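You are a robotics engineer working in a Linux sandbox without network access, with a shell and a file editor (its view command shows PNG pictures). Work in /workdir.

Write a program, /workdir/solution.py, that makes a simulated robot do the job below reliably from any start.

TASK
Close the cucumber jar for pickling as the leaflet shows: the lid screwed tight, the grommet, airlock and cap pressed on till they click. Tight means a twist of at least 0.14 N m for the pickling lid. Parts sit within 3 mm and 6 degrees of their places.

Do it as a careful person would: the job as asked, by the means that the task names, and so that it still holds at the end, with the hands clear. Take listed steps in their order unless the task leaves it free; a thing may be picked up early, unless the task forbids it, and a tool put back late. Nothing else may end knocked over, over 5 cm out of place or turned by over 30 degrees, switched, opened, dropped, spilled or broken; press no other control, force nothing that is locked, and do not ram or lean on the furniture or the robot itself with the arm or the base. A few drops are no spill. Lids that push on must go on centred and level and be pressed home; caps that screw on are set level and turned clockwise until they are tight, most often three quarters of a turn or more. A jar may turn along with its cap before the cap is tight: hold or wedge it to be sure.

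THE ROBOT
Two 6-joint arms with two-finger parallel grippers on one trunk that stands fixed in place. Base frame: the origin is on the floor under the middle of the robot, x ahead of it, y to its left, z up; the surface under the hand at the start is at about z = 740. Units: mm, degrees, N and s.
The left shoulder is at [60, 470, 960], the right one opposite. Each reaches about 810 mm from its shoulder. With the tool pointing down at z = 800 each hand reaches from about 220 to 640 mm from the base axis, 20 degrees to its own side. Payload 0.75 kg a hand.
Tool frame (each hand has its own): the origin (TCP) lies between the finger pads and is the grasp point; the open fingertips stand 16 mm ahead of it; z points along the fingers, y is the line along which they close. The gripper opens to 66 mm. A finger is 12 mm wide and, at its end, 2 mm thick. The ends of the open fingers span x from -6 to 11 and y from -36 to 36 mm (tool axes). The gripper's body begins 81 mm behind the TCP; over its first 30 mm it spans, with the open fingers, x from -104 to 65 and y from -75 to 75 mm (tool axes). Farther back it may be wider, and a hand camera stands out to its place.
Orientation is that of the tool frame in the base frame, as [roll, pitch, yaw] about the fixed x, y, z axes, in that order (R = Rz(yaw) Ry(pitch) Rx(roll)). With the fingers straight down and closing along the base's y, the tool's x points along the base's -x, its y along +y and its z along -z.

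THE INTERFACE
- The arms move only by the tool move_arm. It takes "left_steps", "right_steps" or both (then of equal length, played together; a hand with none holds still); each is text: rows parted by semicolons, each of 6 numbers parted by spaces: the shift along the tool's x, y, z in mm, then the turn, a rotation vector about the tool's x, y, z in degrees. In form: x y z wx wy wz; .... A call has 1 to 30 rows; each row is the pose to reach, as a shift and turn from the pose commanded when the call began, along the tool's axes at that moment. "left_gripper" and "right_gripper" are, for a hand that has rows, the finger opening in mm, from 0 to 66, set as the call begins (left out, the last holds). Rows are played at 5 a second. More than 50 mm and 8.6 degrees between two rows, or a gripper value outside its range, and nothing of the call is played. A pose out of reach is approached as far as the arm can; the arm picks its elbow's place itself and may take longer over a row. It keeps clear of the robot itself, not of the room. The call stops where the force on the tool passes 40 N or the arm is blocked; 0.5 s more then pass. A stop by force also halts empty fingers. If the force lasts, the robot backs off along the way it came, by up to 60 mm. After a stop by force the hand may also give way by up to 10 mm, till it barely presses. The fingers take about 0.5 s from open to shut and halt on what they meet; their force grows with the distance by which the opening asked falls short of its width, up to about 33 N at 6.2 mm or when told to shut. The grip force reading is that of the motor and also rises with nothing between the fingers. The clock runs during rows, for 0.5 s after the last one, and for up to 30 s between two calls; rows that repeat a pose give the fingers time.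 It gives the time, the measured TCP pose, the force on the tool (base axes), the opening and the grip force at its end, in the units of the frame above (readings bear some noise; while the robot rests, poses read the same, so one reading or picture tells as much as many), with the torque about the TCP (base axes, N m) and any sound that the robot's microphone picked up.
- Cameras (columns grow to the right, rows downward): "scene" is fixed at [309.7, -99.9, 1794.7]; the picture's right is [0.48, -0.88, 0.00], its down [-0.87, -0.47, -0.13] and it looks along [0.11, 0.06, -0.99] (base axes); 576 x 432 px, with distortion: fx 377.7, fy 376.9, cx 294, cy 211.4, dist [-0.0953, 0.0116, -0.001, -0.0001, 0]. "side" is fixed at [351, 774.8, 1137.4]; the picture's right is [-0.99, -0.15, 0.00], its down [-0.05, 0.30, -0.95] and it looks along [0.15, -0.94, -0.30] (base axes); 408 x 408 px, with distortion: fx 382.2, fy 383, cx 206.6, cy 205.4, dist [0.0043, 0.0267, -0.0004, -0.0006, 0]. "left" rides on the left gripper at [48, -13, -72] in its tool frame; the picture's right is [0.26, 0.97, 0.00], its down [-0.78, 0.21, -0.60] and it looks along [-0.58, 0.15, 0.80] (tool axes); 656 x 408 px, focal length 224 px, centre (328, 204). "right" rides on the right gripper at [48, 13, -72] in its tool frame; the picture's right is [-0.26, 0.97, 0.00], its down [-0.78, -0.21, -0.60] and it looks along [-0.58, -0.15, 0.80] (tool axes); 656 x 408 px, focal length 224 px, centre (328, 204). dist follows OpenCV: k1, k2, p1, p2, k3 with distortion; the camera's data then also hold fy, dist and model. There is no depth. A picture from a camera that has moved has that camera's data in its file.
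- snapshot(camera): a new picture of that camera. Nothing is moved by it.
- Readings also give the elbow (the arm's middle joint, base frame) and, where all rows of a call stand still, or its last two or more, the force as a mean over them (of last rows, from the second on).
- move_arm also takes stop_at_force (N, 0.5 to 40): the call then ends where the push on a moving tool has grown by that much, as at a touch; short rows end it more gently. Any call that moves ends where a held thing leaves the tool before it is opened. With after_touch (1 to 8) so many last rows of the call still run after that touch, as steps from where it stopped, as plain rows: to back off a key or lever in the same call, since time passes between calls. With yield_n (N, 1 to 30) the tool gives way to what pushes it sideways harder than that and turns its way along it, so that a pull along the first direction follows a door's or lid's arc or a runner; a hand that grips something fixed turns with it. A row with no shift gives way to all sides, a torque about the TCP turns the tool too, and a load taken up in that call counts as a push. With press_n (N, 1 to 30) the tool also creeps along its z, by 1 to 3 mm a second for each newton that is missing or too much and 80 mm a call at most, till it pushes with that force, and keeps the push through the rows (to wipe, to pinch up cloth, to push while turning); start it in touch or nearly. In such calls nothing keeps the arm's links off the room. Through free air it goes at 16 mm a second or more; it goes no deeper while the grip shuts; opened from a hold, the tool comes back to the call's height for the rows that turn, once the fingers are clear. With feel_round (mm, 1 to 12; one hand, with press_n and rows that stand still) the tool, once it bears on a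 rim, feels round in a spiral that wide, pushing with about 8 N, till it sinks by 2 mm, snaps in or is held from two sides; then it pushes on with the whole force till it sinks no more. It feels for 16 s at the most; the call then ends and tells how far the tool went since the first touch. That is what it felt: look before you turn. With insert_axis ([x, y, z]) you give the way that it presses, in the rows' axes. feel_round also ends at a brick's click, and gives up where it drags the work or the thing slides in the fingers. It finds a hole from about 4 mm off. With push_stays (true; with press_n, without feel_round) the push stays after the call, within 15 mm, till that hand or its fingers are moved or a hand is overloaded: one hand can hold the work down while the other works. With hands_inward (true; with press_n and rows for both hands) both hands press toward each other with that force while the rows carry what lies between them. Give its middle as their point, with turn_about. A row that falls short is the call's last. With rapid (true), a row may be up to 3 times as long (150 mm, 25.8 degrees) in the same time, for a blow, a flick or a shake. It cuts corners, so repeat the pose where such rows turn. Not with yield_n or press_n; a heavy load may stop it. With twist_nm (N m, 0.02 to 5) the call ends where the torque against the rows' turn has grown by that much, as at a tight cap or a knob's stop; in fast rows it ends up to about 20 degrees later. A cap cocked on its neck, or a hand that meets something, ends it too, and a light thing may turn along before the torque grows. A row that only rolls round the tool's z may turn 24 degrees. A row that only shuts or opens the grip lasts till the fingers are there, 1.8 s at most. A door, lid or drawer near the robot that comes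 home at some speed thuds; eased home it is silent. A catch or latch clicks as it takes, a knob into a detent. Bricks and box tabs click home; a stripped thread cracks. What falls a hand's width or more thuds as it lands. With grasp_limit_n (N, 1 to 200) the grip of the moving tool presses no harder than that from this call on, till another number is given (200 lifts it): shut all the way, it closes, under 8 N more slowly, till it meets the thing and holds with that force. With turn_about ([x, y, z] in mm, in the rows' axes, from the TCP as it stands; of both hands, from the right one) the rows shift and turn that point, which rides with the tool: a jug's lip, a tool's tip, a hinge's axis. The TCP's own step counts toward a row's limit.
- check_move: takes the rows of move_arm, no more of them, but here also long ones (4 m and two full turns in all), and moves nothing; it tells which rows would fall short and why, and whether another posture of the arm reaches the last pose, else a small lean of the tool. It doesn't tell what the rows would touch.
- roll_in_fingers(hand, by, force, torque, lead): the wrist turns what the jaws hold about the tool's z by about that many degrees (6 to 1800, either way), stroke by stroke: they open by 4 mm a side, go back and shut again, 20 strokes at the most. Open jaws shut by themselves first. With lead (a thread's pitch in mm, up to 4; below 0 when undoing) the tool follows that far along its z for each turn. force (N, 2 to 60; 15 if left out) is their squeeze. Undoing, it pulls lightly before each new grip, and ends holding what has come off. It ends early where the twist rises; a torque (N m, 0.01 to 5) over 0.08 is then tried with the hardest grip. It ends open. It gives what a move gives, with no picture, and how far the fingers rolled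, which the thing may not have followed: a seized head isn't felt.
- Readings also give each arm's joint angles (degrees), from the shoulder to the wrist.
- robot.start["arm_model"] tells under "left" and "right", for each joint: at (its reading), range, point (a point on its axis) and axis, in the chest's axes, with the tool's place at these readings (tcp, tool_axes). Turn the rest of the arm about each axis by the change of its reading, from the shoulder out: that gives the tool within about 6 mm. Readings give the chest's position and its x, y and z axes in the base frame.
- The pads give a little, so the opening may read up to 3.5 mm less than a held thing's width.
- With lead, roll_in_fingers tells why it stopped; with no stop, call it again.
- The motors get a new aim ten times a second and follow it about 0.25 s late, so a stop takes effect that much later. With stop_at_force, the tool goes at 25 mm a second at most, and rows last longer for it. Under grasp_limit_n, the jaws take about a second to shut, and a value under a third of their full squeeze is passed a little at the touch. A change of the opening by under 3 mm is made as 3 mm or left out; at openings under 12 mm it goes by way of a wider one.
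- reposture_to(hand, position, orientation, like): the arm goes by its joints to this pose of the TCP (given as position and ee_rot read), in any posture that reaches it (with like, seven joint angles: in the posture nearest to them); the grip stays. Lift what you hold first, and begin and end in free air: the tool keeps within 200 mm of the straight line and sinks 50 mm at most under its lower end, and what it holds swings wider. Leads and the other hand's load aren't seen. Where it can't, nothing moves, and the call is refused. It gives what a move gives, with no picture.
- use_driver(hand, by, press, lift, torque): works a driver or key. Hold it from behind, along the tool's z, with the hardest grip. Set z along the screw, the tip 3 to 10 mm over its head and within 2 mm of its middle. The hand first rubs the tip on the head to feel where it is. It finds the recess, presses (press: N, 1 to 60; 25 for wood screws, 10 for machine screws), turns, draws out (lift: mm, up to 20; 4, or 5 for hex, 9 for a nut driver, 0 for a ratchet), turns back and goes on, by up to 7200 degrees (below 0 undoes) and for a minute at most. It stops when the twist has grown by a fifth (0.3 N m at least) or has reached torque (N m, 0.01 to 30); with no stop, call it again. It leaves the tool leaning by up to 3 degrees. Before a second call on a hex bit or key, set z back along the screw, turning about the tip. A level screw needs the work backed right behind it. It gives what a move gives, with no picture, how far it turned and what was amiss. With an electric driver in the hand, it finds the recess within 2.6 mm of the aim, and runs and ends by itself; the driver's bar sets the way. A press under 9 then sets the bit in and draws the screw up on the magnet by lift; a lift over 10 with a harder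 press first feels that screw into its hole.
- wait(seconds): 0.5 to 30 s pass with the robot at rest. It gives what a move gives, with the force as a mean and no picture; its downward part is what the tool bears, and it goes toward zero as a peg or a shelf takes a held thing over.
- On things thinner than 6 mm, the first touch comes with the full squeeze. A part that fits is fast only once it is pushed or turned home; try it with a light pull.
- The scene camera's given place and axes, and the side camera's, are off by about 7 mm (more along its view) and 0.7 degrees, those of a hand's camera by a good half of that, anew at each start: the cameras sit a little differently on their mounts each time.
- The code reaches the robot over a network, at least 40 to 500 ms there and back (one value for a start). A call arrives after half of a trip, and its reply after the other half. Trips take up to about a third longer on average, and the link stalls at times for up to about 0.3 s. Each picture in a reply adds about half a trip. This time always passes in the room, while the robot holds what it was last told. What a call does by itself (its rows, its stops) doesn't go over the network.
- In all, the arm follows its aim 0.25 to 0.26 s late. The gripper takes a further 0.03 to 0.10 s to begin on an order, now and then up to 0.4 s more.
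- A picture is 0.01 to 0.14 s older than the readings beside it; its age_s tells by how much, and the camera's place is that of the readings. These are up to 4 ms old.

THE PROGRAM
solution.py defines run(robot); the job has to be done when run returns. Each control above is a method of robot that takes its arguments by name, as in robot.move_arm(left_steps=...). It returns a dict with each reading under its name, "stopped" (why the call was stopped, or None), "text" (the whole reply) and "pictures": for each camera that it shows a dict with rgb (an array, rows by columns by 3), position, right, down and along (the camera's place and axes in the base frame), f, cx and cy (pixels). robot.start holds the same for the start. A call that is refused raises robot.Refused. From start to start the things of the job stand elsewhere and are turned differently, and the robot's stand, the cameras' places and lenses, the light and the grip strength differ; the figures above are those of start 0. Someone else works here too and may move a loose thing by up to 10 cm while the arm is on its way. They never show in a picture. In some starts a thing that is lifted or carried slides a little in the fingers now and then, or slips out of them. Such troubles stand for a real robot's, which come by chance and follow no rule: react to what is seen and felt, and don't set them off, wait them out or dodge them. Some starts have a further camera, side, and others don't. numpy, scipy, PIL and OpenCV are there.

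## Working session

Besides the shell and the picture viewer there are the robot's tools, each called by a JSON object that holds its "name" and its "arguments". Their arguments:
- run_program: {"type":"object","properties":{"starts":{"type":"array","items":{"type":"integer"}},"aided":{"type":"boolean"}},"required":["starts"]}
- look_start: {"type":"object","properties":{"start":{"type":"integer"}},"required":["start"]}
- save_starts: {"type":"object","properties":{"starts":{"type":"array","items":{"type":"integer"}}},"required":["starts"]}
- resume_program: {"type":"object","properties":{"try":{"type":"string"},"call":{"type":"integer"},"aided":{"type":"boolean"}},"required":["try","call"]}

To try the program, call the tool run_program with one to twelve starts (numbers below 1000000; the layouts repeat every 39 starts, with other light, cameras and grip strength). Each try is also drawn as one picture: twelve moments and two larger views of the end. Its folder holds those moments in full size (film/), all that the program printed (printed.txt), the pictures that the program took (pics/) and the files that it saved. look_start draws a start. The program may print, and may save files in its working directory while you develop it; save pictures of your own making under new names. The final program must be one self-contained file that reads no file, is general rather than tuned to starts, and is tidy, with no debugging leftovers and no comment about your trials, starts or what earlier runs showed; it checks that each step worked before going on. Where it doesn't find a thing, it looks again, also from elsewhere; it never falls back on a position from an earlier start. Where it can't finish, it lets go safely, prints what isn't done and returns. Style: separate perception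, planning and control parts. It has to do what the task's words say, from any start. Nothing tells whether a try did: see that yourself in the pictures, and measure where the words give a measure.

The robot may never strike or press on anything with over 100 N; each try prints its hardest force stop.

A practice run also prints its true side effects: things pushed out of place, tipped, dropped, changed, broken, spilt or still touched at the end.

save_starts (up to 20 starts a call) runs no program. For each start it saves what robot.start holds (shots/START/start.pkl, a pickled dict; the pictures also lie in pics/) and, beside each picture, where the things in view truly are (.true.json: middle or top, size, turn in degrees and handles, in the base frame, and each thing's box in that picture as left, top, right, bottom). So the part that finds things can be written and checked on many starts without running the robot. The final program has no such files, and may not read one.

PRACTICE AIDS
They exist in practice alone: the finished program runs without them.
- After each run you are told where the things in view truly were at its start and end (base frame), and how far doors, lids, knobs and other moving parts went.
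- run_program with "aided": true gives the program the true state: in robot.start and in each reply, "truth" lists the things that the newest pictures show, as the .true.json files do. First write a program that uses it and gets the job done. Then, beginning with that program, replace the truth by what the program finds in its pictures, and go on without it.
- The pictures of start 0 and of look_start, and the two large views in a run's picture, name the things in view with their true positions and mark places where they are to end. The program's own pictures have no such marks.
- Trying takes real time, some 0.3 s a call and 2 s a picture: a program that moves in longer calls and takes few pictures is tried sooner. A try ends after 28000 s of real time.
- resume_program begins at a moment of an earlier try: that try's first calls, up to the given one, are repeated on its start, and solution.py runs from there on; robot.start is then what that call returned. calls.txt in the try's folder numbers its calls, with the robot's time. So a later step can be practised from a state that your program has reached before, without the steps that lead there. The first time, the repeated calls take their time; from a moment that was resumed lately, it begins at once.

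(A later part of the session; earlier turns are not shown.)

```bash
cd /workdir && cat dev/src/20_perception.py
```

```text
# =============================================================================================
# Perception: pictures, outlines and the calibration of the arms
# =============================================================================================

# Edges of a finger in the tool frame, y counted outward from its pad, and a hull round it.
FINGER_EDGES = np.array([[16.02, 16.65, -20.0], [7.99, 0.66, 18.51], [-2.04, 0.26, 17.51],
                         [-23.34, 5.92, -45.0]])
FINGER_HULL = np.vstack([FINGER_EDGES, [[18, 20, -24], [20, 34, -28], [22, 44, -45], [22, 6, -50],
                                        [-24, 6, -75], [0, 60, -60]]])
TABLE_GRID = np.stack(np.meshgrid(np.arange(160.0, 780, 4), np.arange(-620.0, 540, 4), [0.0]),
                      axis=-1).reshape(-1, 3)


def gauss_newton(errors, start, mean, stiffness, scale, rounds=2):
    """Robust least squares with a Gaussian prior; errors(x) has one row per measurement."""
    x = np.array(start, float)
    for _ in range(rounds):
        error = errors(x)
        slope = np.stack([errors(x + 1e-3 * step) - error for step in np.eye(len(x))], -1) * 1e3
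        weight = 1 / np.sqrt(1 + np.sum(error**2, axis=1, keepdims=True) / scale**2)
        slope = (slope * weight[..., None]).reshape(-1, len(x))
        information = slope.T @ slope
        x -= np.linalg.solve(information + stiffness,
                             slope.T @ (error * weight).ravel() + stiffness @ (x - mean))
    return x, information


def hand_camera(side):
    """The nominal place and axes of a hand's camera in its tool frame."""
    s = SIDES[side]
    along = unit(np.array([-0.5767, -0.1528 * s, 0.8025]))
    down = unit(np.cross(along, [-0.256 * s, 0.9667, 0.0]))
    return np.array([48.2, 12.8 * s, -72.1]), np.column_stack([np.cross(down, along), down, along])


def both_fingers(points, opening):
    points = points + [0.0, opening / 2, 0.0]
    return np.stack([points, points * [1, -1, 1]])


def sample(image, pixels):
    grid = pixels.reshape(-1, pixels.shape[-2], 2).astype(np.float32)
    parts = [cv2.remap(image, part, None, cv2.INTER_LINEAR, borderMode=cv2.BORDER_CONSTANT)
             for part in np.array_split(grid, len(grid) // 30000 + 1)]
    return np.concatenate(parts).reshape(pixels.shape[:-1] + image.shape[2:])


class View:
    """A picture and where it was taken from; Rig.aim puts in the calibrated pose."""

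    def __init__(self, camera, picture, opening=None):
        self.camera, self.opening = camera, opening
        self.image = cv2.GaussianBlur(picture["rgb"].astype(np.float32), (0, 0), 0.6)
        given = np.column_stack([picture["right"], picture["down"], picture["along"]])
        self.given_axes = self.axes = Rotation.from_matrix(given).as_matrix()
        self.given_place = self.place = np.array(picture["position"], float)
        self.given_focal = self.focal = np.array([picture["f"], picture.get("fy", picture["f"])])
        self.centre = np.array([picture["cx"], picture["cy"]]) - 0.5
        self.distortion = picture.get("dist")
        self.wood, self.free, self.cache = None, None, {}
        if camera in SIDES:
            place, axes = hand_camera(camera)
            tool = self.given_axes @ axes.T
            self.q = arm_joints(camera, self.given_place - tool @ place, tool)

    def project(self, points):
        local = (points - self.place) @ self.axes
        flat = np.clip(local[..., :2] / np.maximum(local[..., 2:], 1.0), -20, 20)
        if self.distortion is not None:
            squared = np.minimum(np.sum(flat**2, axis=-1, keepdims=True), 1.5)
            flat = flat * (1 + self.distortion[0] * squared + self.distortion[1] * squared**2)
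        return flat * self.focal + self.centre

    def pixel_size(self, point):
        return max((point - self.place) @ self.axes[:, 2], 20.0) / self.focal[0]

    def tones(self):
        red, green, blue = cv2.split(np.log(self.image + 12))
        return np.dstack([red - green, blue - green, green])

    def likeness(self, colour):
        """For each pixel, how well it fits a range of colour, from 0 to 1."""
        if colour not in self.cache:
            if "tones" not in self.cache:
                self.cache["tones"] = self.tones() - self.wood
            low, high = np.float32(colour)
            tones = self.cache["tones"]
            excess = (tones - np.clip(tones, low, high)) / np.float32([0.04, 0.05, 0.12])
            self.cache[colour] = np.exp(-0.5 * np.einsum("ijk,ijk->ij", excess, excess))
        return self.cache[colour]

    def paint(self, mask, points):
        """Blanks the convex outline of some points in a mask."""
        if np.min((points - self.place) @ self.axes[:, 2]) > 1:
            hull = cv2.convexHull(np.round(self.project(points)).astype(np.int32))
            cv2.fillConvexPoly(mask, hull, 0)

    def free_of(self, things):
        """The mask of what neither the fingers nor these things hide."""
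        mask = self.free.copy()
        for thing in things:
            rings = thing.hull(24)
            for pair in zip(rings, rings[1:]):
                self.paint(mask, np.vstack(pair))
        return cv2.erode(mask, np.ones((5, 5)), borderValue=0)

    def edges(self, points, tangents, reach):
        """The edge nearest to each point, within reach pixels: its pixel, normal and strength."""
        pixels = self.project(points)
        along = unit(self.project(points + 0.5 * tangents) - pixels)
        normals = along[:, ::-1] * [1, -1]
        offsets = np.arange(-reach - 1, reach + 1.01, 0.5)
        line = pixels[:, None] + normals[:, None] * offsets[:, None]
        colours = sum(sample(self.image, line + k * along[:, None]) for k in (-1, 0, 1)) / 3
        slope = np.linalg.norm(colours[:, 2:] - colours[:, :-2], axis=2)
        before, here, after, offsets = slope[:, :-2], slope[:, 1:-1], slope[:, 2:], offsets[2:-2]
        peaks = (here >= before) & (here >= after) & (here > 3)
        best = np.argmax(peaks * here * np.exp(-0.5 * (offsets / reach)**2), axis=1)
        before, here, after = (a[np.arange(len(best)), best] for a in (before, here, after))
        finer = np.clip(0.25 * (before - after) / np.minimum(before - 2 * here + after, -1e-6), -.3, .3)
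        found = pixels + normals * (offsets[best] + finer)[:, None]
        return found, normals, peaks.any(axis=1) * np.minimum(here / 15, 1)


def wood_tone(views):
    """The table's colour as one camera shows it; other colours are judged against it."""
    tones = np.vstack([view.tones()[::4, ::4].reshape(-1, 3) for view in views])
    woody = (np.abs(tones[:, 0] - 0.4) < 0.26) & (np.abs(tones[:, 1] + 0.55) < 0.3)
    return np.median(tones[woody], axis=0)


def outline(thing, eye, spacing):
    """Points and tangents of the edges that show from the eye, and which of them are contours."""
    shape = thing.shape
    local = (eye - thing.foot) @ frame_along(thing.axis)
    distance, facing = np.hypot(local[0], local[1]), np.arctan2(local[1], local[0])
    corners = np.array(shape.profile, float)
    runs = np.roll(corners, -1, axis=0) - corners
    normals = unit(runs[:, ::-1] * [1, -1])
    rows = []

    def circle(radius):
        return np.linspace(0, 2 * np.pi, int(np.clip(2 * np.pi * radius / spacing, 16, 90)), False)

    for i, (radius, height) in enumerate(corners):
        if radius > 0 and not shape.clear:
            angle = circle(radius)
            first, second = (n[0] * (distance * np.cos(angle) - radius) + n[1] * (local[2] - height)
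                             > 0 for n in (normals[i - 1], normals[i]))
            shows = first | second if runs[i] @ normals[i - 1] < 0 else first & second
            rows += [(radius, height, a, 0, 0, c) for a, c in zip(angle[shows], (first ^ second)[shows])]
        if normals[i, 0] > 0.3:
            cosine = (radius - normals[i, 1] / normals[i, 0] * (local[2] - height)) / max(distance, 1e-6)
            count = int(min(np.linalg.norm(runs[i]) / spacing, 30)) if abs(cosine) < 1 else 0
            rows += [(*(corners[i] + runs[i] * (k + 0.5) / count), sign * np.arccos(cosine), *runs[i], 1)
                     for k in range(count) for sign in (-1, 1)]
    for radius, height in shape.rings:
        rows += [(radius, height, a, 0, 0, 1) for a in circle(radius)]
    radius, height, angle, outward, upward, contour = np.array(rows, float).T
    angle = angle + facing
    points = thing.points(radius, height, angle)
    onward = thing.points(radius + 1e-3 * outward, height + 1e-3 * upward,
                          angle + 1e-3 * ((outward == 0) & (upward == 0)))
    shows = np.ones(len(points), bool) if shape.clear else ~hides(thing, points, eye)
    return points[shows], unit(onward - points)[shows], contour[shows] > 0


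def hides(thing, points, eye):
    """Whether the thing itself lies between each of its points and the eye."""
    shape = thing.shape
    section = np.zeros((int(shape.height * 4) + 9, int(shape.radius * 4) + 9), np.float32)
    cv2.fillPoly(section, [np.round(np.array(shape.profile) * 4 + [0, 4]).astype(np.int32)], 1)
    steps = np.arange(1, np.hypot(shape.height, 2 * shape.radius), 1.2)[:, None]
    rays = (points - thing.foot)[:, None] + unit(eye - points)[:, None] * steps
    height = rays @ thing.axis
    radius = np.sqrt(np.maximum(np.sum(rays**2, axis=-1) - height**2, 0))
    inside = sample(cv2.erode(section, np.ones((3, 3))), np.stack([radius, height + 1], -1) * 4)
    return inside.max(axis=1) > 0.5


def skin(thing):
    """Points spread evenly just inside the part's surface."""
    corners = np.array(thing.shape.profile, float)
    area = np.linalg.norm(np.diff(corners, axis=0), axis=1) * (corners[1:, 0] + corners[:-1, 0])
    share = np.r_[0, np.cumsum(area + 1e-6)] / area.sum()
    where = (np.arange(40) + 0.5) / 40
    radius, height = (np.interp(where, share, column) for column in corners.T)
    return thing.points(0.85 * radius, height, 2.4 * np.arange(40))


def surround(thing):
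    """A level ring of points a little outside the part."""
    hull = thing.hull().reshape(-1, 3) - thing.middle
    angle = np.linspace(0, 2 * np.pi, 20, endpoint=False)
    ways = np.column_stack([np.cos(angle), np.sin(angle), 0 * angle])
    support = hull[np.argmax(hull @ ways.T, axis=0)] * [1, 1, 0]
    return thing.middle + support + ways * (7 + 0.3 * np.ptp(hull[:, 2]))


def table_scores(view, thing, shifts):
    """How well the part, shifted over the table, fits the colours of a view; NaN where unseen."""
    def mean(points, *colours):
        pixels = view.project(points + shifts[:, None])
        free = sample(view.free, pixels)
        total = np.where(free.mean(axis=1) > 0.6, free.sum(axis=1), np.nan)
        return [np.sum(free * sample(view.likeness(c), pixels), axis=1) / total for c in colours]

    inside, = mean(skin(thing), thing.shape.colour)
    alike, wood = mean(surround(thing), thing.shape.colour, WOOD_COLOUR)
    return inside * np.minimum(wood / 0.45, 1) - alike


def search_table(views, shape, axes=(UP,), taken=()):
    """The part's best pose on the table by its colour in the views, and the mean score there."""
    start = resting(shape, (0, 0), axes[0])
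    votes, voters = np.zeros((2, len(TABLE_GRID)))
    for view in views:
        pixels = view.project(start.middle + TABLE_GRID)[:, None]
        width = int(shape.radius / view.pixel_size(np.array([400, 0, TABLE_Z]))) // 2 * 2 + 3
        patches = cv2.blur(view.likeness(shape.colour), (min(width, 31),) * 2)
        near_wood = cv2.blur(view.likeness(WOOD_COLOUR), (min(4 * width, 99),) * 2) > 0.15
        votes += sample(patches * near_wood * view.free, pixels)[:, 0]
        voters += sample(view.free, pixels)[:, 0]
    hopeful = votes > 0.25 * voters + 0.03 * len(views)
    for other in taken:
        hopeful &= np.linalg.norm((TABLE_GRID - other.middle)[:, :2], axis=1) > other.shape.radius
    shifts = TABLE_GRID[hopeful]
    best = (None, 0.0)
    for axis in axes if len(shifts) else ():
        thing = resting(shape, (0, 0), axis)
        scores = np.array([table_scores(view, thing, shifts) for view in views])
        scores = np.nansum(scores, axis=0) / (np.isfinite(scores).sum(axis=0) + 0.1 * len(views))
        if scores.max() > best[1]:
            best = (thing.moved(shifts[np.argmax(scores)]), scores.max())
    return best


@dataclass(frozen=True)
class Fit:
    """A part's pose as one view shows it."""
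    thing: Thing
    support: float             # share of the visible contour that lies on an edge
    visible: float             # share of the contour that is in sight
    colour: float              # share of the visible body that has the part's colour
    information: np.ndarray    # of the middle's place, from the edges alone

    @property
    def good(self):
        return self.support > 0.55 and self.visible > 0.3 and self.colour > 0.3


def displaced(points, middle, moves):
    """Points shifted and turned about a middle, by one move (mm, degrees) or each of many."""
    turns = np.swapaxes(turn(moves[..., 3:]), -1, -2)
    return middle + moves[..., None, :3] + (points - middle) @ turns


def fit_outline(view, guess, spread, cover=()):
    """Fits a part's outline to a view; each row of spread is one likely error of the guess."""
    free = view.free_of(cover)
    pixel = view.pixel_size(guess.middle)
    colour = view.likeness(guess.shape.colour)

    def posed(x):
        move = x @ spread
        foot, tip = displaced(np.array([guess.foot, guess.at(1.0)]), guess.middle, move)
        return Thing(guess.shape, foot, tip - foot)

    def in_sight(points):
        return sample(free, view.project(points)[None])[0] > 0.9

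    def merits(thing, moves, reach):
        points, tangents, contour = outline(thing, view.place, max(3 * pixel, 2))
        points, tangents = points[contour], tangents[contour]
        across = unit(view.project(points + tangents) - view.project(points))[:, ::-1] * [reach, -reach]
        pixels = view.project(displaced(points, thing.middle, moves))
        contrast = np.linalg.norm(sample(view.image, pixels + across) - sample(view.image, pixels - across), axis=-1)
        merit = np.minimum(contrast / (10 + 8 * reach), 1)
        if not guess.shape.clear:
            merit += np.abs(sample(colour, pixels + across) - sample(colour, pixels - across))
        body = view.project(displaced(skin(thing), thing.middle, moves))
        seen, body_seen = sample(free, pixels), sample(free, body)
        return (np.sum(seen * merit, axis=1) / (seen.sum(axis=1) + 5)
                + min(reach / 3, 1) * np.sum(body_seen * sample(colour, body), axis=1) / (body_seen.sum(axis=1) + 5))

    x, random = np.zeros(len(spread)), np.random.default_rng(0)
    doubt = np.linalg.norm(spread[:, :3], axis=1).max() / pixel
    breadth = 1.5
    for reach in [r for r in (12, 6, 3, 1.5) if r < 0.7 * doubt] + [0.8, 0.8]:
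        steps = random.normal(size=(300, len(x))) * np.linspace(0, 1, 300)[:, None]**0.5 * breadth
        merit = merits(posed(x), steps @ spread, reach) - 0.005 * np.sum((x + steps)**2, axis=1)
        x, breadth = x + steps[np.argsort(merit)[-3:]].mean(axis=0), min(0.6 * breadth, 2 * reach / doubt)

    for reach in (1, 1) if guess.shape.clear else (2.5, 1.5, 1.5):
        thing = posed(x)
        points, tangents, contour = outline(thing, view.place, 2.5 * pixel)
        sight = in_sight(points)
        found, normals, strength = view.edges(points, tangents, reach)
        weight = sight * strength * np.where(contour, 1, 0.5)
        weight *= 3 / np.sqrt(max(weight.sum() / 25, 1))

        def errors(move):
            miss = view.project(displaced(points, thing.middle, move)) - found
            return (weight * np.sum(miss * normals, axis=1))[:, None]

        step, _ = gauss_newton(lambda d: errors(d @ spread), 0 * x, -x, np.eye(len(x)), 0.3 * reach * weight.max() + 1e-6)
        x = x + step
    _, information = gauss_newton(errors, step @ spread, 0, np.eye(6), 0.5 * weight.max() + 1e-6, 1)
    close = np.abs(errors(step @ spread)[:, 0]) < 0.9 * weight
    body = view.project(skin(posed(x)))[None]
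    return Fit(posed(x), np.sum(close * contour * np.minimum(2 * strength, 1)) / max(np.sum(sight & contour), 8),
               np.mean(sight[contour]), np.sum(sample(colour * free, body)) / max(np.sum(sample(free, body)), 3),
               information[:3, :3])


def spread_of(level=0.0, height=0.0, lean=0.0, heading=0.0):
    """Likely errors of a pose in the room, in mm and degrees."""
    rows = np.diag([level, level, height, lean, lean, heading]).astype(float)
    return rows[rows.any(axis=1)]


@dataclass
class Sighting:
    """Where a camera saw a landmark, in the camera's own frame."""
    view: View
    landmark: int
    point: np.ndarray
    root: np.ndarray           # turns an error of the point into units of its scatter


class Rig:
    """What is known of the errors of the arms and cameras, refined by every sighting.

    Each camera has 16 values: 6 joint offsets, the shift of its arm's base, the shift and turn
    on its mount, and the error of its focal length in percent.
    """
    HAND_DOUBT = np.array([0.8, 0.35, 0.35, 2.5, 2.5, 2.5, 6, 6, 4, 3.3, 3.3, 3.3, .3, .3, .3, .4])
    FIXED_DOUBT = np.array([1e-3] * 9 + [9, 9, 9, 0.7, 0.7, 0.7, 0.5])

    def __init__(self):
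        doubts = {"left": self.HAND_DOUBT, "right": self.HAND_DOUBT, "scene": self.FIXED_DOUBT}
        self.values = {camera: np.zeros(16) for camera in doubts}
        self.priors = {camera: (np.zeros(16), np.diag(doubt**-2.0)) for camera, doubt in doubts.items()}
        self.wood, self.landmarks, self.sightings = {}, [], []

    def chain(self, side, q):
        """The true elbow, wrist, TCP and tool axes at these readings."""
        *points, axes = arm_chain(side, q + self.values[side][:6])
        return *(point + self.values[side][6:9] for point in points), axes

    def tool(self, side, q):
        return self.chain(side, q)[2:]

    def joints(self, side, tcp, axes):
        """The readings at which the tool truly has this pose."""
        return arm_joints(side, tcp - self.values[side][6:9], axes) - self.values[side][:6]

    def mount(self, side, values=None):
        values = self.values[side] if values is None else values
        place, axes = hand_camera(side)
        return place + values[9:12], turn(values[12:15]) @ axes

    def camera_poses(self, views, values):
        camera = views[0].camera
        if camera not in SIDES:
            return (np.array([view.given_place for view in views]) + values[9:12],
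                    turn(values[12:15]) @ np.array([view.given_axes for view in views]))
        _, _, tcp, tool = arm_chain(camera, np.array([view.q for view in views]) + values[:6])
        place, axes = self.mount(camera, values)
        return tcp + values[6:9] + tool @ place, tool @ axes

    def aim(self, view):
        """Gives a view its calibrated pose, its reference colour and the mask of the fingers."""
        values = self.values[view.camera]
        (view.place,), (view.axes,) = self.camera_poses([view], values)
        view.focal = view.given_focal * (1 + values[15] / 100)
        view.wood = self.wood[view.camera]
        view.free = np.ones(view.image.shape[:2], np.float32)
        if view.camera in SIDES:
            tcp, axes = self.tool(view.camera, view.q)
            for hull in both_fingers(FINGER_HULL, view.opening):
                view.paint(view.free, tcp + hull @ axes.T)
        return view

    def learn_mount(self, views):
        """Finds how a hand's camera sits on its mount from the edges of the open fingers."""
        side, view = views[0].camera, copy(views[0])
        view.image = np.mean([v.image for v in views], axis=0)
        runs = np.diff(FINGER_EDGES, axis=0)
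        picks = [(i, t) for i, line in enumerate(((.1, .93, 20), (.25, .75, 8), (.06, .9, 26)))
                 for t in np.linspace(*line)]
        points = both_fingers(np.array([FINGER_EDGES[i] + t * runs[i] for i, t in picks]), view.opening)
        tangents = both_fingers(unit(runs[[i for i, _ in picks]]), 0)
        points, tangents = points.reshape(-1, 3), tangents.reshape(-1, 3)

        def pixels(values):
            view.place, view.axes = self.mount(side, values)
            view.focal = view.given_focal * (1 + values[15] / 100)
            return view.project(points)

        values = np.zeros(16)
        outward = unit(pixels(values) - view.project(points + tangents))[:, ::-1] * [-1, 1]
        outward *= np.repeat([2.5, -2.5], len(picks))[:, None]
        shifts = np.stack(np.meshgrid(*[np.arange(-11.0, 12)] * 2, np.arange(-10.5, 11, 1.5)), -1).reshape(-1, 1, 3)
        light, trial = np.log(view.image.max(axis=2) + 20), view.project(points - shifts)
        steps = sample(light, trial + outward) - sample(light, trial - outward)
        values[9:12] = shifts[np.argmax(np.abs(steps.mean(axis=1))), 0]
        mean, stiffness = self.priors[side]
        for reach in (5, 3, 2, 2):
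            pixels(values)
            found, normals, strength = view.edges(points, tangents, reach)
            values, information = gauss_newton(
                lambda x: (1.5 * strength * np.sum((pixels(x) - found) * normals, axis=1))[:, None],
                values, mean, stiffness, reach / 3)
        self.values[side], self.priors[side] = values, (values, stiffness + information)

    def add_landmark(self, point):
        self.landmarks.append(np.array(point, float))
        return len(self.landmarks) - 1

    def add_sighting(self, view, landmark, thing, information=None):
        ray = thing.middle - view.place
        pixel = view.pixel_size(thing.middle)
        along = np.outer(unit(ray), unit(ray))
        depth = 0.5 + 0.4 * pixel * np.linalg.norm(ray) / thing.shape.radius
        if information is None:
            scatter = (2 + pixel)**2 * np.eye(3) + (0.2 * np.linalg.norm(ray))**2 * along
        else:
            scatter = np.linalg.inv(information + 1e-4 * np.eye(3)) + (0.2 + 0.2 * pixel)**2 * np.eye(3) + depth**2 * along
        root = np.linalg.cholesky(np.linalg.inv(view.axes.T @ scatter @ view.axes)).T
        point = ray @ view.axes * np.r_[view.focal / view.given_focal, 1]
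        self.sightings.append(Sighting(view, landmark, point, root))

    def adjust(self, scales=(2.5,)):
        """Refits the errors and the landmarks to all sightings; returns each one's misfit."""
        cameras = list(self.values)
        groups = [[s for s in self.sightings if s.view.camera == camera] for camera in cameras]
        heights = np.array(self.landmarks)[:, 2]
        size = 16 * len(cameras)

        def errors(x):
            marks, rows = np.column_stack([x[size:].reshape(-1, 2), heights]), []
            for group, values in zip(groups, x[:size].reshape(-1, 16)):
                if group:
                    places, axes = self.camera_poses([s.view for s in group], values)
                    local = np.einsum("ni,nij->nj", marks[[s.landmark for s in group]] - places, axes)
                    local[:, :2] *= 1 + values[15] / 100
                    rows.append(np.einsum("nij,nj->ni", [s.root for s in group], local - [s.point for s in group]))
            return np.vstack(rows)

        marks = np.array(self.landmarks)[:, :2].ravel()
        x = np.concatenate([*self.values.values(), marks])
        mean = np.concatenate([*(self.priors[camera][0] for camera in cameras), marks])
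        stiffness = block_diag(*(self.priors[camera][1] for camera in cameras), 1e-4 * np.eye(len(marks)))
        for scale in scales:
            x, _ = gauss_newton(errors, x, mean, stiffness, scale)
        self.values = dict(zip(cameras, x[:size].reshape(-1, 16)))
        self.landmarks = list(np.column_stack([x[size:].reshape(-1, 2), heights]))
        return np.linalg.norm(errors(x), axis=1)
```

```bash
cd /workdir && cat dev/src/25_world.py dev/src/30_planning.py
```

```text
@dataclass(frozen=True)
class Leaflet:
    """The leaflet's foot line on the table: its middle and the way that the sheet leans."""
    foot: np.ndarray
    away: np.ndarray
    half_width: float


def find_leaflet(view, things):
    grid = np.stack(np.meshgrid(np.arange(380.0, 900, 4), np.arange(-520.0, 520, 4), [TABLE_Z]),
                    axis=-1)[:, :, 0]
    white = sample(view.likeness(WHITE_COLOUR) * view.free_of(things), view.project(grid)) > 0.3
    white = cv2.morphologyEx(white.astype(np.uint8), cv2.MORPH_OPEN, np.ones((3, 3)))
    white = cv2.morphologyEx(white, cv2.MORPH_CLOSE, np.ones((5, 5)))
    count, labels, stats, _ = cv2.connectedComponentsWithStats(white)
    if count < 2 or stats[1:, cv2.CC_STAT_AREA].max() < 400:
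        return None
    cells = grid[labels == 1 + np.argmax(stats[1:, cv2.CC_STAT_AREA])]

    def front(away):
        return cells[cells @ away < np.percentile(cells @ away, 0.3) + 20]

    away = max(about(2, np.arange(-40.0, 41))[:, :, 0], key=lambda way: len(front(way)))
    across = np.cross(UP, away)
    low, high = np.percentile(front(away) @ across, [0, 100])
    foot = away * np.min(front(away) @ away) + across * (low + high) / 2 + TABLE_Z * UP
    return Leaflet(foot, away, max((high - low) / 2, 210.0))


class World:
    """Where the things are: those on the table, and the stack of parts in and on the jar."""

    GUIDES = (PRESS, WEIGHT, LID, FLOAT, CAP)

    def __init__(self):
        self.rig = Rig()
        self.things, self.marks, self.stack, self.leaflet = {}, {}, [JAR], None

    def others(self, *shapes):
        return [thing for shape, thing in self.things.items() if shape not in shapes]

    def put(self, thing):
        """Records a new pose; earlier sightings of the part no longer tell where it is."""
        self.things[thing.shape] = thing
        self.marks.pop(thing.shape, None)

    def remove(self, shape):
        self.things.pop(shape, None)
        self.marks.pop(shape, None)

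    def calibrate(self, views):
        """Learns the rig's errors from the fingers and from the parts of the plainest colours."""
        rig = self.rig
        for camera in rig.values:
            own = [view for view in views if view.camera == camera]
            rig.wood[camera] = wood_tone(own)
            if camera in SIDES:
                rig.learn_mount(own)
        for view in views:
            rig.aim(view)
        for shape in self.GUIDES:
            found = [(view, *search_table([view], shape)) for view in views]
            found = [each for each in found if each[2] > 0.45]
            if len(found) < 2:
                continue
            middles = np.array([thing.middle for _, thing, _ in found])
            votes = np.exp(-(np.linalg.norm(middles - middles[:, None], axis=2) / 80)**2)
            votes = max(votes * [score**2 for _, _, score in found], key=np.sum)
            self.things[shape] = resting(shape, votes @ middles / votes.sum())
            self.marks[shape] = rig.add_landmark(self.things[shape].middle)
            for (view, thing, _), vote in zip(found, votes):
                if vote > 0.05:
                    rig.add_sighting(view, self.marks[shape], thing)
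        if len(self.marks) < 3:
            raise Trouble("too few parts are in sight to calibrate the cameras")
        self.adjust(views, (20, 8, 3))
        for doubt in (4.0, 1.5):
            rig.sightings = []
            for view in views:
                self.sight(view, self.marks, doubt)
            self.adjust(views)

    def adjust(self, views, scales=(2.5,)):
        self.rig.adjust(scales)
        for shape, mark in self.marks.items():
            thing = self.things[shape]
            self.things[shape] = thing.moved(self.rig.landmarks[mark] - thing.middle)
        for view in views:
            self.rig.aim(view)

    def cover(self, view, thing, held=None):
        """The things that may hide part of this one in a view."""
        def nearer(other):
            if thing.shape in self.stack and other.shape in self.stack:
                return self.stack.index(other.shape) > self.stack.index(thing.shape)
            return (np.linalg.norm((other.middle - view.place)[:2])
                    < np.linalg.norm((thing.middle - view.place)[:2]))

        cover = [other for other in self.others(thing.shape) if nearer(other)]
        return cover + ([held.carried(*self.rig.tool(view.camera, view.q))] if held else [])

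    def fit(self, view, thing, spread, held=None):
        """The part's outline fitted in a view, or None if it is out of sight there."""
        cover = self.cover(view, thing, held)
        if np.mean(sample(view.free_of(cover), view.project(skin(thing))[None])) < 0.25:
            return None
        return fit_outline(view, thing, spread, cover)

    def sight(self, view, shapes, doubt, held=None):
        """Adds what a view shows of the landmarks to the calibration."""
        for shape in shapes:
            fit = self.fit(view, self.things[shape], spread_of(doubt, doubt), held)
            if fit and fit.good:
                self.rig.add_sighting(view, self.marks[shape], fit.thing, fit.information)

    def search(self, shape, views, axes):
        """Looks for a part anywhere on the table and records it; tells whether it was found."""
        thing, score = search_table(views, shape, axes, self.others(shape))
        if score < 0.3:
            return False
        if shape is not BLOCK:
            lying = abs(thing.axis[2]) < 0.95
            guesses = [thing]
            if lying and abs(thing.axis[2]) < 0.05:
                guesses.append(resting(shape, 2 * skin(thing).mean(axis=0) - thing.middle, -thing.axis))
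            spread = spread_of(4, 0.5, 0, 8 * lying)
            fits = max(([fit for view in views for fit in [self.fit(view, guess, spread)] if fit]
                        for guess in guesses), key=lambda fits: sum(fit.support**2 for fit in fits))
            fits = [fit.thing for fit in fits if fit.good]
            if not fits:
                return False
            thing = resting(shape, np.median([fit.middle for fit in fits], axis=0),
                            unit(np.median([fit.axis for fit in fits], axis=0)))
        self.put(thing)
        return True
# =============================================================================================
# Planning: grasps, clearances and routes
# =============================================================================================

@dataclass(frozen=True)
class Grip:
    """Where a part is taken: the radius and middle height of that zone, and how hard."""
    radius: float
    height: float
    floor: float               # the fingertips stay above this height of the part
    force: float
    margin: float              # gap between each open finger and the part

    @property
    def opening(self):
        return 2 * (self.radius + self.margin)


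GRIPS = {PRESS: Grip(6.7, 28, 17, 25, 6), WEIGHT: Grip(14.7, 26, 16, 30, 4),
         LID: Grip(20.5, 28, 20, 60, 7), GROMMET: Grip(12.9, 13.5, 9.8, 4, 6),
         AIRLOCK: Grip(16.5, 70, 50, 30, 8), FLOAT: Grip(11.5, 35, 30, 10, 4),
         CAP: Grip(20.0, 8, 3, 10, 6)}
FINGERTIP_X, FINGERTIP_Z = 2.5, 18.0
HOVER = 55.0
CLEARANCE = 6.0
TILTS = np.r_[np.arange(-48.0, 49, 6), np.arange(54.0, 127, 9), np.arange(-126.0, -53, 9)]
HEADINGS = np.arange(0.0, 360, 10)

# Balls (x, y, z, radius) that cover a finger, y outward from its pad, and the rest of the hand.
FINGER_BALLS = np.array([[0, 1.5, 16, 2], [6, 1.5, 16, 2], [-3, 3.5, 4, 4], [8, 3.5, 4, 4],
                         [-6, 6.5, -9, 6.5], [8, 6.5, -9, 6.5], [-8, 12, -25, 11], [10, 12, -25, 11],
                         [0, 18, -45, 22], [0, 22, -68, 24]], float)
HAND_BALLS = np.array([[0, -52, -100, 27], [0, -18, -100, 27], [0, 18, -100, 27], [0, 52, -100, 27],
                       [0, 0, -140, 42], [0, 0, -195, 42], [54, 0, -82, 28], [40, 0, -115, 25],
                       [-48, 0, -128, 30], [-78, -10, -128, 32], [-78, 10, -128, 32]], float)
STAND_FRONT, STAND_TOP, ARM_BASE_RADIUS, ARM_BASE_TOP = 178.0, 838.0, 75.0, 1010.0
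LEAFLET_HEIGHT, LEAFLET_DEPTH, LEAFLET_LEAN = 268.0, 200.0, np.radians(28.0)
FIELD_MARGIN = 80


@cache
def nearness_field(shape):
    """FIELD_MARGIN less the distance from the part, over radius and height in half mm."""
    size = 2 * (np.array([shape.height + 2 * FIELD_MARGIN, shape.radius + FIELD_MARGIN])).astype(int)
    outside = np.ones(size, np.uint8)
    cv2.fillPoly(outside, [np.round(2 * (np.array(shape.profile) + [0, FIELD_MARGIN])).astype(np.int32)], 0)
    return np.maximum(FIELD_MARGIN - cv2.distanceTransform(outside, cv2.DIST_L2, 5) / 2, 0)


def distance_to(thing, points):
    offset = points - thing.foot
    height = offset @ thing.axis
    radius = np.sqrt(np.maximum(np.sum(offset**2, axis=-1) - height**2, 0))
    cells = 2 * np.stack([radius, height + FIELD_MARGIN], axis=-1)
    return FIELD_MARGIN - sample(nearness_field(thing.shape), cells)


def held_pose(shape, tilt):
    """The part in the tool frame when the fingers lean by tilt against its axis."""
    grip = GRIPS[shape]
    sine, cosine = np.sin(np.radians(tilt)), np.cos(np.radians(tilt))
    room = grip.height - grip.floor - 5 * abs(sine)
    depth = np.clip(room / max(cosine, 0.01), 2.5, 10) if abs(tilt) < 50 else min(grip.radius, 9)
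    axis = np.array([-sine, 0.0, -cosine])
    return Thing(shape, np.array([FINGERTIP_X, 0, FINGERTIP_Z - depth]) - grip.height * axis, axis)


def pressed_pose(shape, axis):
    """The part in the tool frame, with this axis, when the fingertips touch the middle of its top."""
    tips = FINGER_EDGES[1:3] * [1, 0, 1]
    shares = np.exp(-tips @ axis)
    return Thing(shape, shares @ tips / shares.sum() - shape.height * axis, axis)


@dataclass(frozen=True)
class Stance:
    """A way to have a part between the fingers: the arm, the part in the tool frame, the heading."""
    side: str
    held: Thing
    heading: float
    cost: float = 0.0

    def tool(self, thing):
        axes = frame_along(thing.axis) @ about(2, self.heading) @ frame_along(self.held.axis).T
        return thing.foot - axes @ self.held.foot, axes


def awkwardness(q):
    """A cost of postures that grows near the limits, the stretched arm and the straight wrist."""
    spare = np.minimum.reduce([np.min(q - JOINT_MIN, axis=-1), np.min(JOINT_MAX - q, axis=-1),
                               q[..., 2] - 17, q[..., 4] - 7])
    cost = ((q[..., 3] / 70)**2 + (q[..., 5] / 110)**2 + (np.maximum(50 - q[..., 2], 0) / 20)**2
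            + (np.maximum(35 - q[..., 4], 0) / 18)**2 + 3 * np.maximum(7 - spare, 0))
    return np.where(spare > 1, cost, np.inf)


def tightness(gap):
    """A cost of narrow gaps."""
    return np.where(gap > 2, 4 / np.maximum(gap - 4, 1) + 5 * np.maximum(CLEARANCE - gap, 0), np.inf)


class Planner:
    """Finds stances, ways to bring a part to the jar, routes and places to look from."""

    def __init__(self, world):
        self.world, self.rig = world, world.rig

    def clearance(self, side, q, opening, load=None, close=(), things=None):
        """The least gap between arm, hand or load and the room at each set of joint angles.

        The fingers may come nearer to the table and to the shapes in close than to the rest.
        """
        elbow, wrist, tcp, axes = self.rig.chain(side, q)
        fingers = both_fingers(FINGER_BALLS[:, :3], opening).reshape(-1, 3)
        carried = load.hull(10).reshape(-1, 3) if load else np.zeros((0, 3))
        local = np.vstack([fingers, HAND_BALLS[:, :3], carried])
        forearm = [wrist + share * (elbow - wrist) for share in (0.2, 0.4, 0.7)]
        points = np.concatenate([tcp[:, None] + local @ np.swapaxes(axes, 1, 2), np.stack(forearm, 1)], 1)
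        radii = np.r_[FINGER_BALLS[:, 3], FINGER_BALLS[:, 3], HAND_BALLS[:, 3], np.zeros(len(carried)), [38] * 3]
        grace = 5.5 * (np.arange(len(radii)) < len(fingers))
        x, y, z = np.moveaxis(points, -1, 0)
        gaps = [z - TABLE_Z + grace,
                np.hypot(np.maximum(x - STAND_FRONT, 0), np.maximum(z - STAND_TOP, 0)),
                np.maximum(np.hypot(x - 60, np.abs(y) - 470) - ARM_BASE_RADIUS, z - ARM_BASE_TOP),
                np.maximum.reduce([740 - x, 380 - np.abs(y), z - 960]), 860 - x]
        leaflet = self.world.leaflet
        if leaflet:
            depth, across, height = np.moveaxis(
                (points - leaflet.foot) @ np.column_stack([leaflet.away, np.cross(UP, leaflet.away), UP]), -1, 0)
            gaps.append(np.maximum.reduce([
                height * np.sin(LEAFLET_LEAN) - depth * np.cos(LEAFLET_LEAN), height - LEAFLET_HEIGHT,
                np.abs(across) - leaflet.half_width, depth - LEAFLET_DEPTH]))
        for thing in self.world.others() if things is None else things:
            gaps.append(distance_to(thing, points) + grace * (thing.shape in close) - 12 * (thing.shape is BLOCK))
        return np.min(np.minimum.reduce(gaps) - radii, axis=1)

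    def joints(self, stance, thing, rise=0.0):
        tcp, axes = stance.tool(thing)
        return self.rig.joints(stance.side, tcp + np.multiply.outer(rise, UP), axes)

    def heading_costs(self, side, held, thing, opening, rise, headings=HEADINGS):
        """For each heading, the cost of coming straight down on the thing from rise above it."""
        stance = Stance(side, held, headings)
        levels = [self.joints(stance, thing, share * rise) for share in (0, 0.25, 0.6, 1)]
        costs = np.max([awkwardness(q) for q in levels], axis=0)
        costs[np.any(np.abs(levels[0] - levels[-1]) > 40, axis=1)] = np.inf
        open_ = np.isfinite(costs)
        if open_.any():
            things = self.world.others(thing.shape) + [thing]
            close = [thing.shape] + (self.world.stack if thing.foot[2] > TABLE_Z + 100 else [])
            gaps = self.clearance(side, np.vstack([q[open_] for q in levels]), opening, None, close, things)
            gaps = gaps.reshape(len(levels), -1).min(axis=0)
            costs[open_] += tightness(gaps)
        return costs

    def stance(self, side, held, thing, rise=HOVER, opening=None):
        """The best heading for a part that is, or is to be, held in this way."""
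        opening = GRIPS[thing.shape].opening if opening is None else opening
        costs = self.heading_costs(side, held, thing, opening, rise)
        return Stance(side, held, HEADINGS[np.argmin(costs)], costs.min())

    def stances(self, thing, rise=HOVER):
        """The best stance for each arm and tilt; its cost is infinite where there is none."""
        lean = angle_between(thing.axis, UP)
        stances = []
        for side in SIDES:
            for tilt in TILTS:
                held = held_pose(thing.shape, tilt)
                if abs(abs(tilt) - lean) > (95 if thing.shape is AIRLOCK else 50):
                    stances.append(Stance(side, held, 0.0, np.inf))
                else:
                    stance = self.stance(side, held, thing, rise)
                    stances.append(replace(stance, cost=stance.cost + ((abs(tilt) - lean) / 30)**2))
        return stances

    def stroke(self, lid, side):
        """The stance to begin a clockwise stroke on the lid with, and the angle that it allows."""
        options = []
        for arm, tilt in product(SIDES, TILTS[np.abs(TILTS) < 50]):
            held = held_pose(LID, tilt)
            costs = self.heading_costs(arm, held, lid, GRIPS[LID].opening, 25)
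            q = self.joints(Stance(arm, held, HEADINGS), lid)
            smooth = (np.abs(q - np.roll(q, 1, axis=0)).max(axis=1) < 25) & (np.roll(costs, 1) < 9)
            for start in np.flatnonzero(costs < 9):
                steps = np.argmin(np.r_[smooth[start - np.arange(16)], False])
                if steps > 1:
                    mean = costs[start - np.arange(steps + 1)].mean()
                    cost = 30 / steps + (tilt / 20)**2 + 0.5 * mean + (arm != side)
                    options.append((Stance(arm, held, HEADINGS[start], cost), 10.0 * steps))
        if not options:
            raise Trouble("neither arm can turn the lid")
        return min(options, key=lambda option: option[0].cost)

    def free_spots(self, shape, count):
        """Places on the table, spread out and clear of everything, where a part can be set down."""
        grid = np.stack(np.meshgrid(np.arange(330.0, 580, 20), np.arange(-300.0, 301, 20)), -1).reshape(-1, 2)
        room = np.min([np.linalg.norm(grid - thing.middle[:2], axis=1)
                       - (70 if thing.shape in (JAR, BLOCK, AIRLOCK) else thing.shape.radius + 10)
                       for thing in self.world.others(shape)], axis=0)
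        if self.world.leaflet:
            room = np.minimum(room, (self.world.leaflet.foot[:2] - grid) @ self.world.leaflet.away[:2] - 10)
        room -= max(shape.radius, shape.height / 2)
        merit = np.where(room > 8, np.minimum(room, 40) - 0.15 * np.linalg.norm(grid - [330, 0], axis=1), -np.inf)
        spots = []
        while len(spots) < count and np.isfinite(merit.max()):
            spots.append(grid[np.argmax(merit)])
            merit[np.linalg.norm(grid - spots[-1], axis=1) < 55] = -np.inf
        return spots

    def first_leg(self, thing, goal, rise):
        """The grasp to take a part with and where to bring it: the goal, or a rest on the way."""
        def costs(stances):
            return np.array([stance.cost for stance in stances])

        picks, finish = self.stances(thing), costs(self.stances(goal, rise))
        direct = costs(picks) + finish
        if direct.min() < RELAY_COST + 2 * finish.min():
            return picks[np.argmin(direct)], goal
        axes = [] if thing.shape is AIRLOCK else [UP]
        spots = 8
        if thing.shape is AIRLOCK or thing.axis[2] < -0.5:
            axes, spots = axes + level_axes(6, lying_lean(thing.shape)), 4
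        rests = [resting(thing.shape, spot, axis) for spot in self.free_spots(thing.shape, spots) for axis in axes]
        table = np.array([finish] + [costs(self.stances(rest)) for rest in rests])
        onward = np.r_[0.0, np.full(len(rests), np.inf)]
        for _ in range(2):
            best = np.min(table + onward[:, None], axis=0)
            onward[1:] = RELAY_COST + np.min(table[1:] + best, axis=1)
        total = costs(picks) + table + onward[:, None]
        if not np.isfinite(total.min()):
            raise Trouble(f"no grasp brings the {thing.shape.name} to the jar")
        rest, pick = np.unravel_index(np.argmin(total), total.shape)
        return picks[pick], ([goal] + rests)[rest]

    def route(self, side, start, end, opening, load=None):
        """Joint angles to pass through on a clear way from start to end."""
        def raised(q):
            vias = [q]
            for lift in (9, 20, 34):
                for fold in (0, lift, 2 * lift):
                    vias.append(q + [0, -lift, fold, 0, 0, 0])
                    vias[-1][4] = np.clip(q[4] + (lift - fold) * np.cos(np.radians(q[3])), 15, 118)
            return [via for via in vias if via is q or np.isfinite(awkwardness(via))]

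        ends = self.clearance(side, np.array([start, end]), opening, load)
        paths = [[a, b] for a in raised(start) for b in raised(end)]
        paths.sort(key=lambda path: np.abs(np.diff([start, *path, end], axis=0)).max(axis=1).sum())
        best, best_gap = None, -4.0
        for path in paths:
            corners = [start, *path, end]
            q = np.vstack([np.linspace(a, b, int(np.abs(b - a).max() / 2) + 2) for a, b in zip(corners, corners[1:])])
            tcp = self.rig.tool(side, q)[0]
            wanted = np.minimum.reduce([np.full(len(q), 24.0)] + [
                gap - 2 + 0.15 * np.linalg.norm(tcp - tcp[i], axis=1) for gap, i in zip(ends, (0, -1))])
            gaps = self.clearance(side, q, opening, load)
            spare = np.min(gaps - wanted)
            if spare >= 0:
                return corners[1:]
            if spare > best_gap - 8 and gaps.min() > min(ends.min() - 1, 3) and (best is None or spare > best_gap):
                best, best_gap = corners[1:], spare
        if best is None:
            raise Trouble("there is no clear way for the arm")
        return best

    def outlook(self, side, q, target, view, opening, load=None):
        """Joint angles near q from which the hand's camera sees the target well.

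        The view is any of that camera; it tells the lens and what the fingers and load hide.
        """
        tcp, axes = self.rig.tool(side, q)
        shifts = np.stack(np.meshgrid(*[np.arange(-150.0, 151, 25)] * 2, [0.0, 30, 70]), -1).reshape(-1, 3)
        view = copy(view)
        view.q, view.opening = q, opening
        free = self.rig.aim(view).free_of([load.carried(tcp, axes)] if load else [])
        free = cv2.erode(free, np.ones((9, 9)), borderValue=0)
        marks = target.points(target.shape.radius, target.shape.height * np.array([[0.75], [1]]), np.arange(0, 6.2, 0.4))
        seen = sample(free, view.project(marks.reshape(-1, 3) - shifts[:, None])).mean(axis=1)
        slant = angle_between(view.place + shifts - target.at(target.shape.height), UP)
        options = self.rig.joints(side, tcp + shifts, axes)
        cost = (np.linalg.norm(shifts, axis=1) / 250 + 2 * np.maximum(0.8 - seen, 0) + np.maximum(slant - 35, 0) / 30
                + 0.05 * awkwardness(options) + (np.abs(options - q).max(axis=1) > 45))
        usable = np.isfinite(cost)
        if usable.any():
            here = self.clearance(side, q[None], opening, load)[0]
            cost[usable] += np.where(self.clearance(side, options[usable], opening, load) > min(here - 1, 18), 0, np.inf)
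        cost[~usable] = np.inf
        return options[np.argmin(cost)] if np.isfinite(cost.min()) else q


RELAY_COST = 4.0


def lying_lean(shape):
    """The angle from upright at which a part comes to rest on its side."""
    hull = cv2.convexHull(np.float32(shape.profile), clockwise=False)[:, 0]
    runs = np.roll(hull, -1, axis=0) - hull
    outward, upward = runs[np.argmax(runs[:, 1])]
    return 90 - np.degrees(np.arctan2(outward, upward))
```

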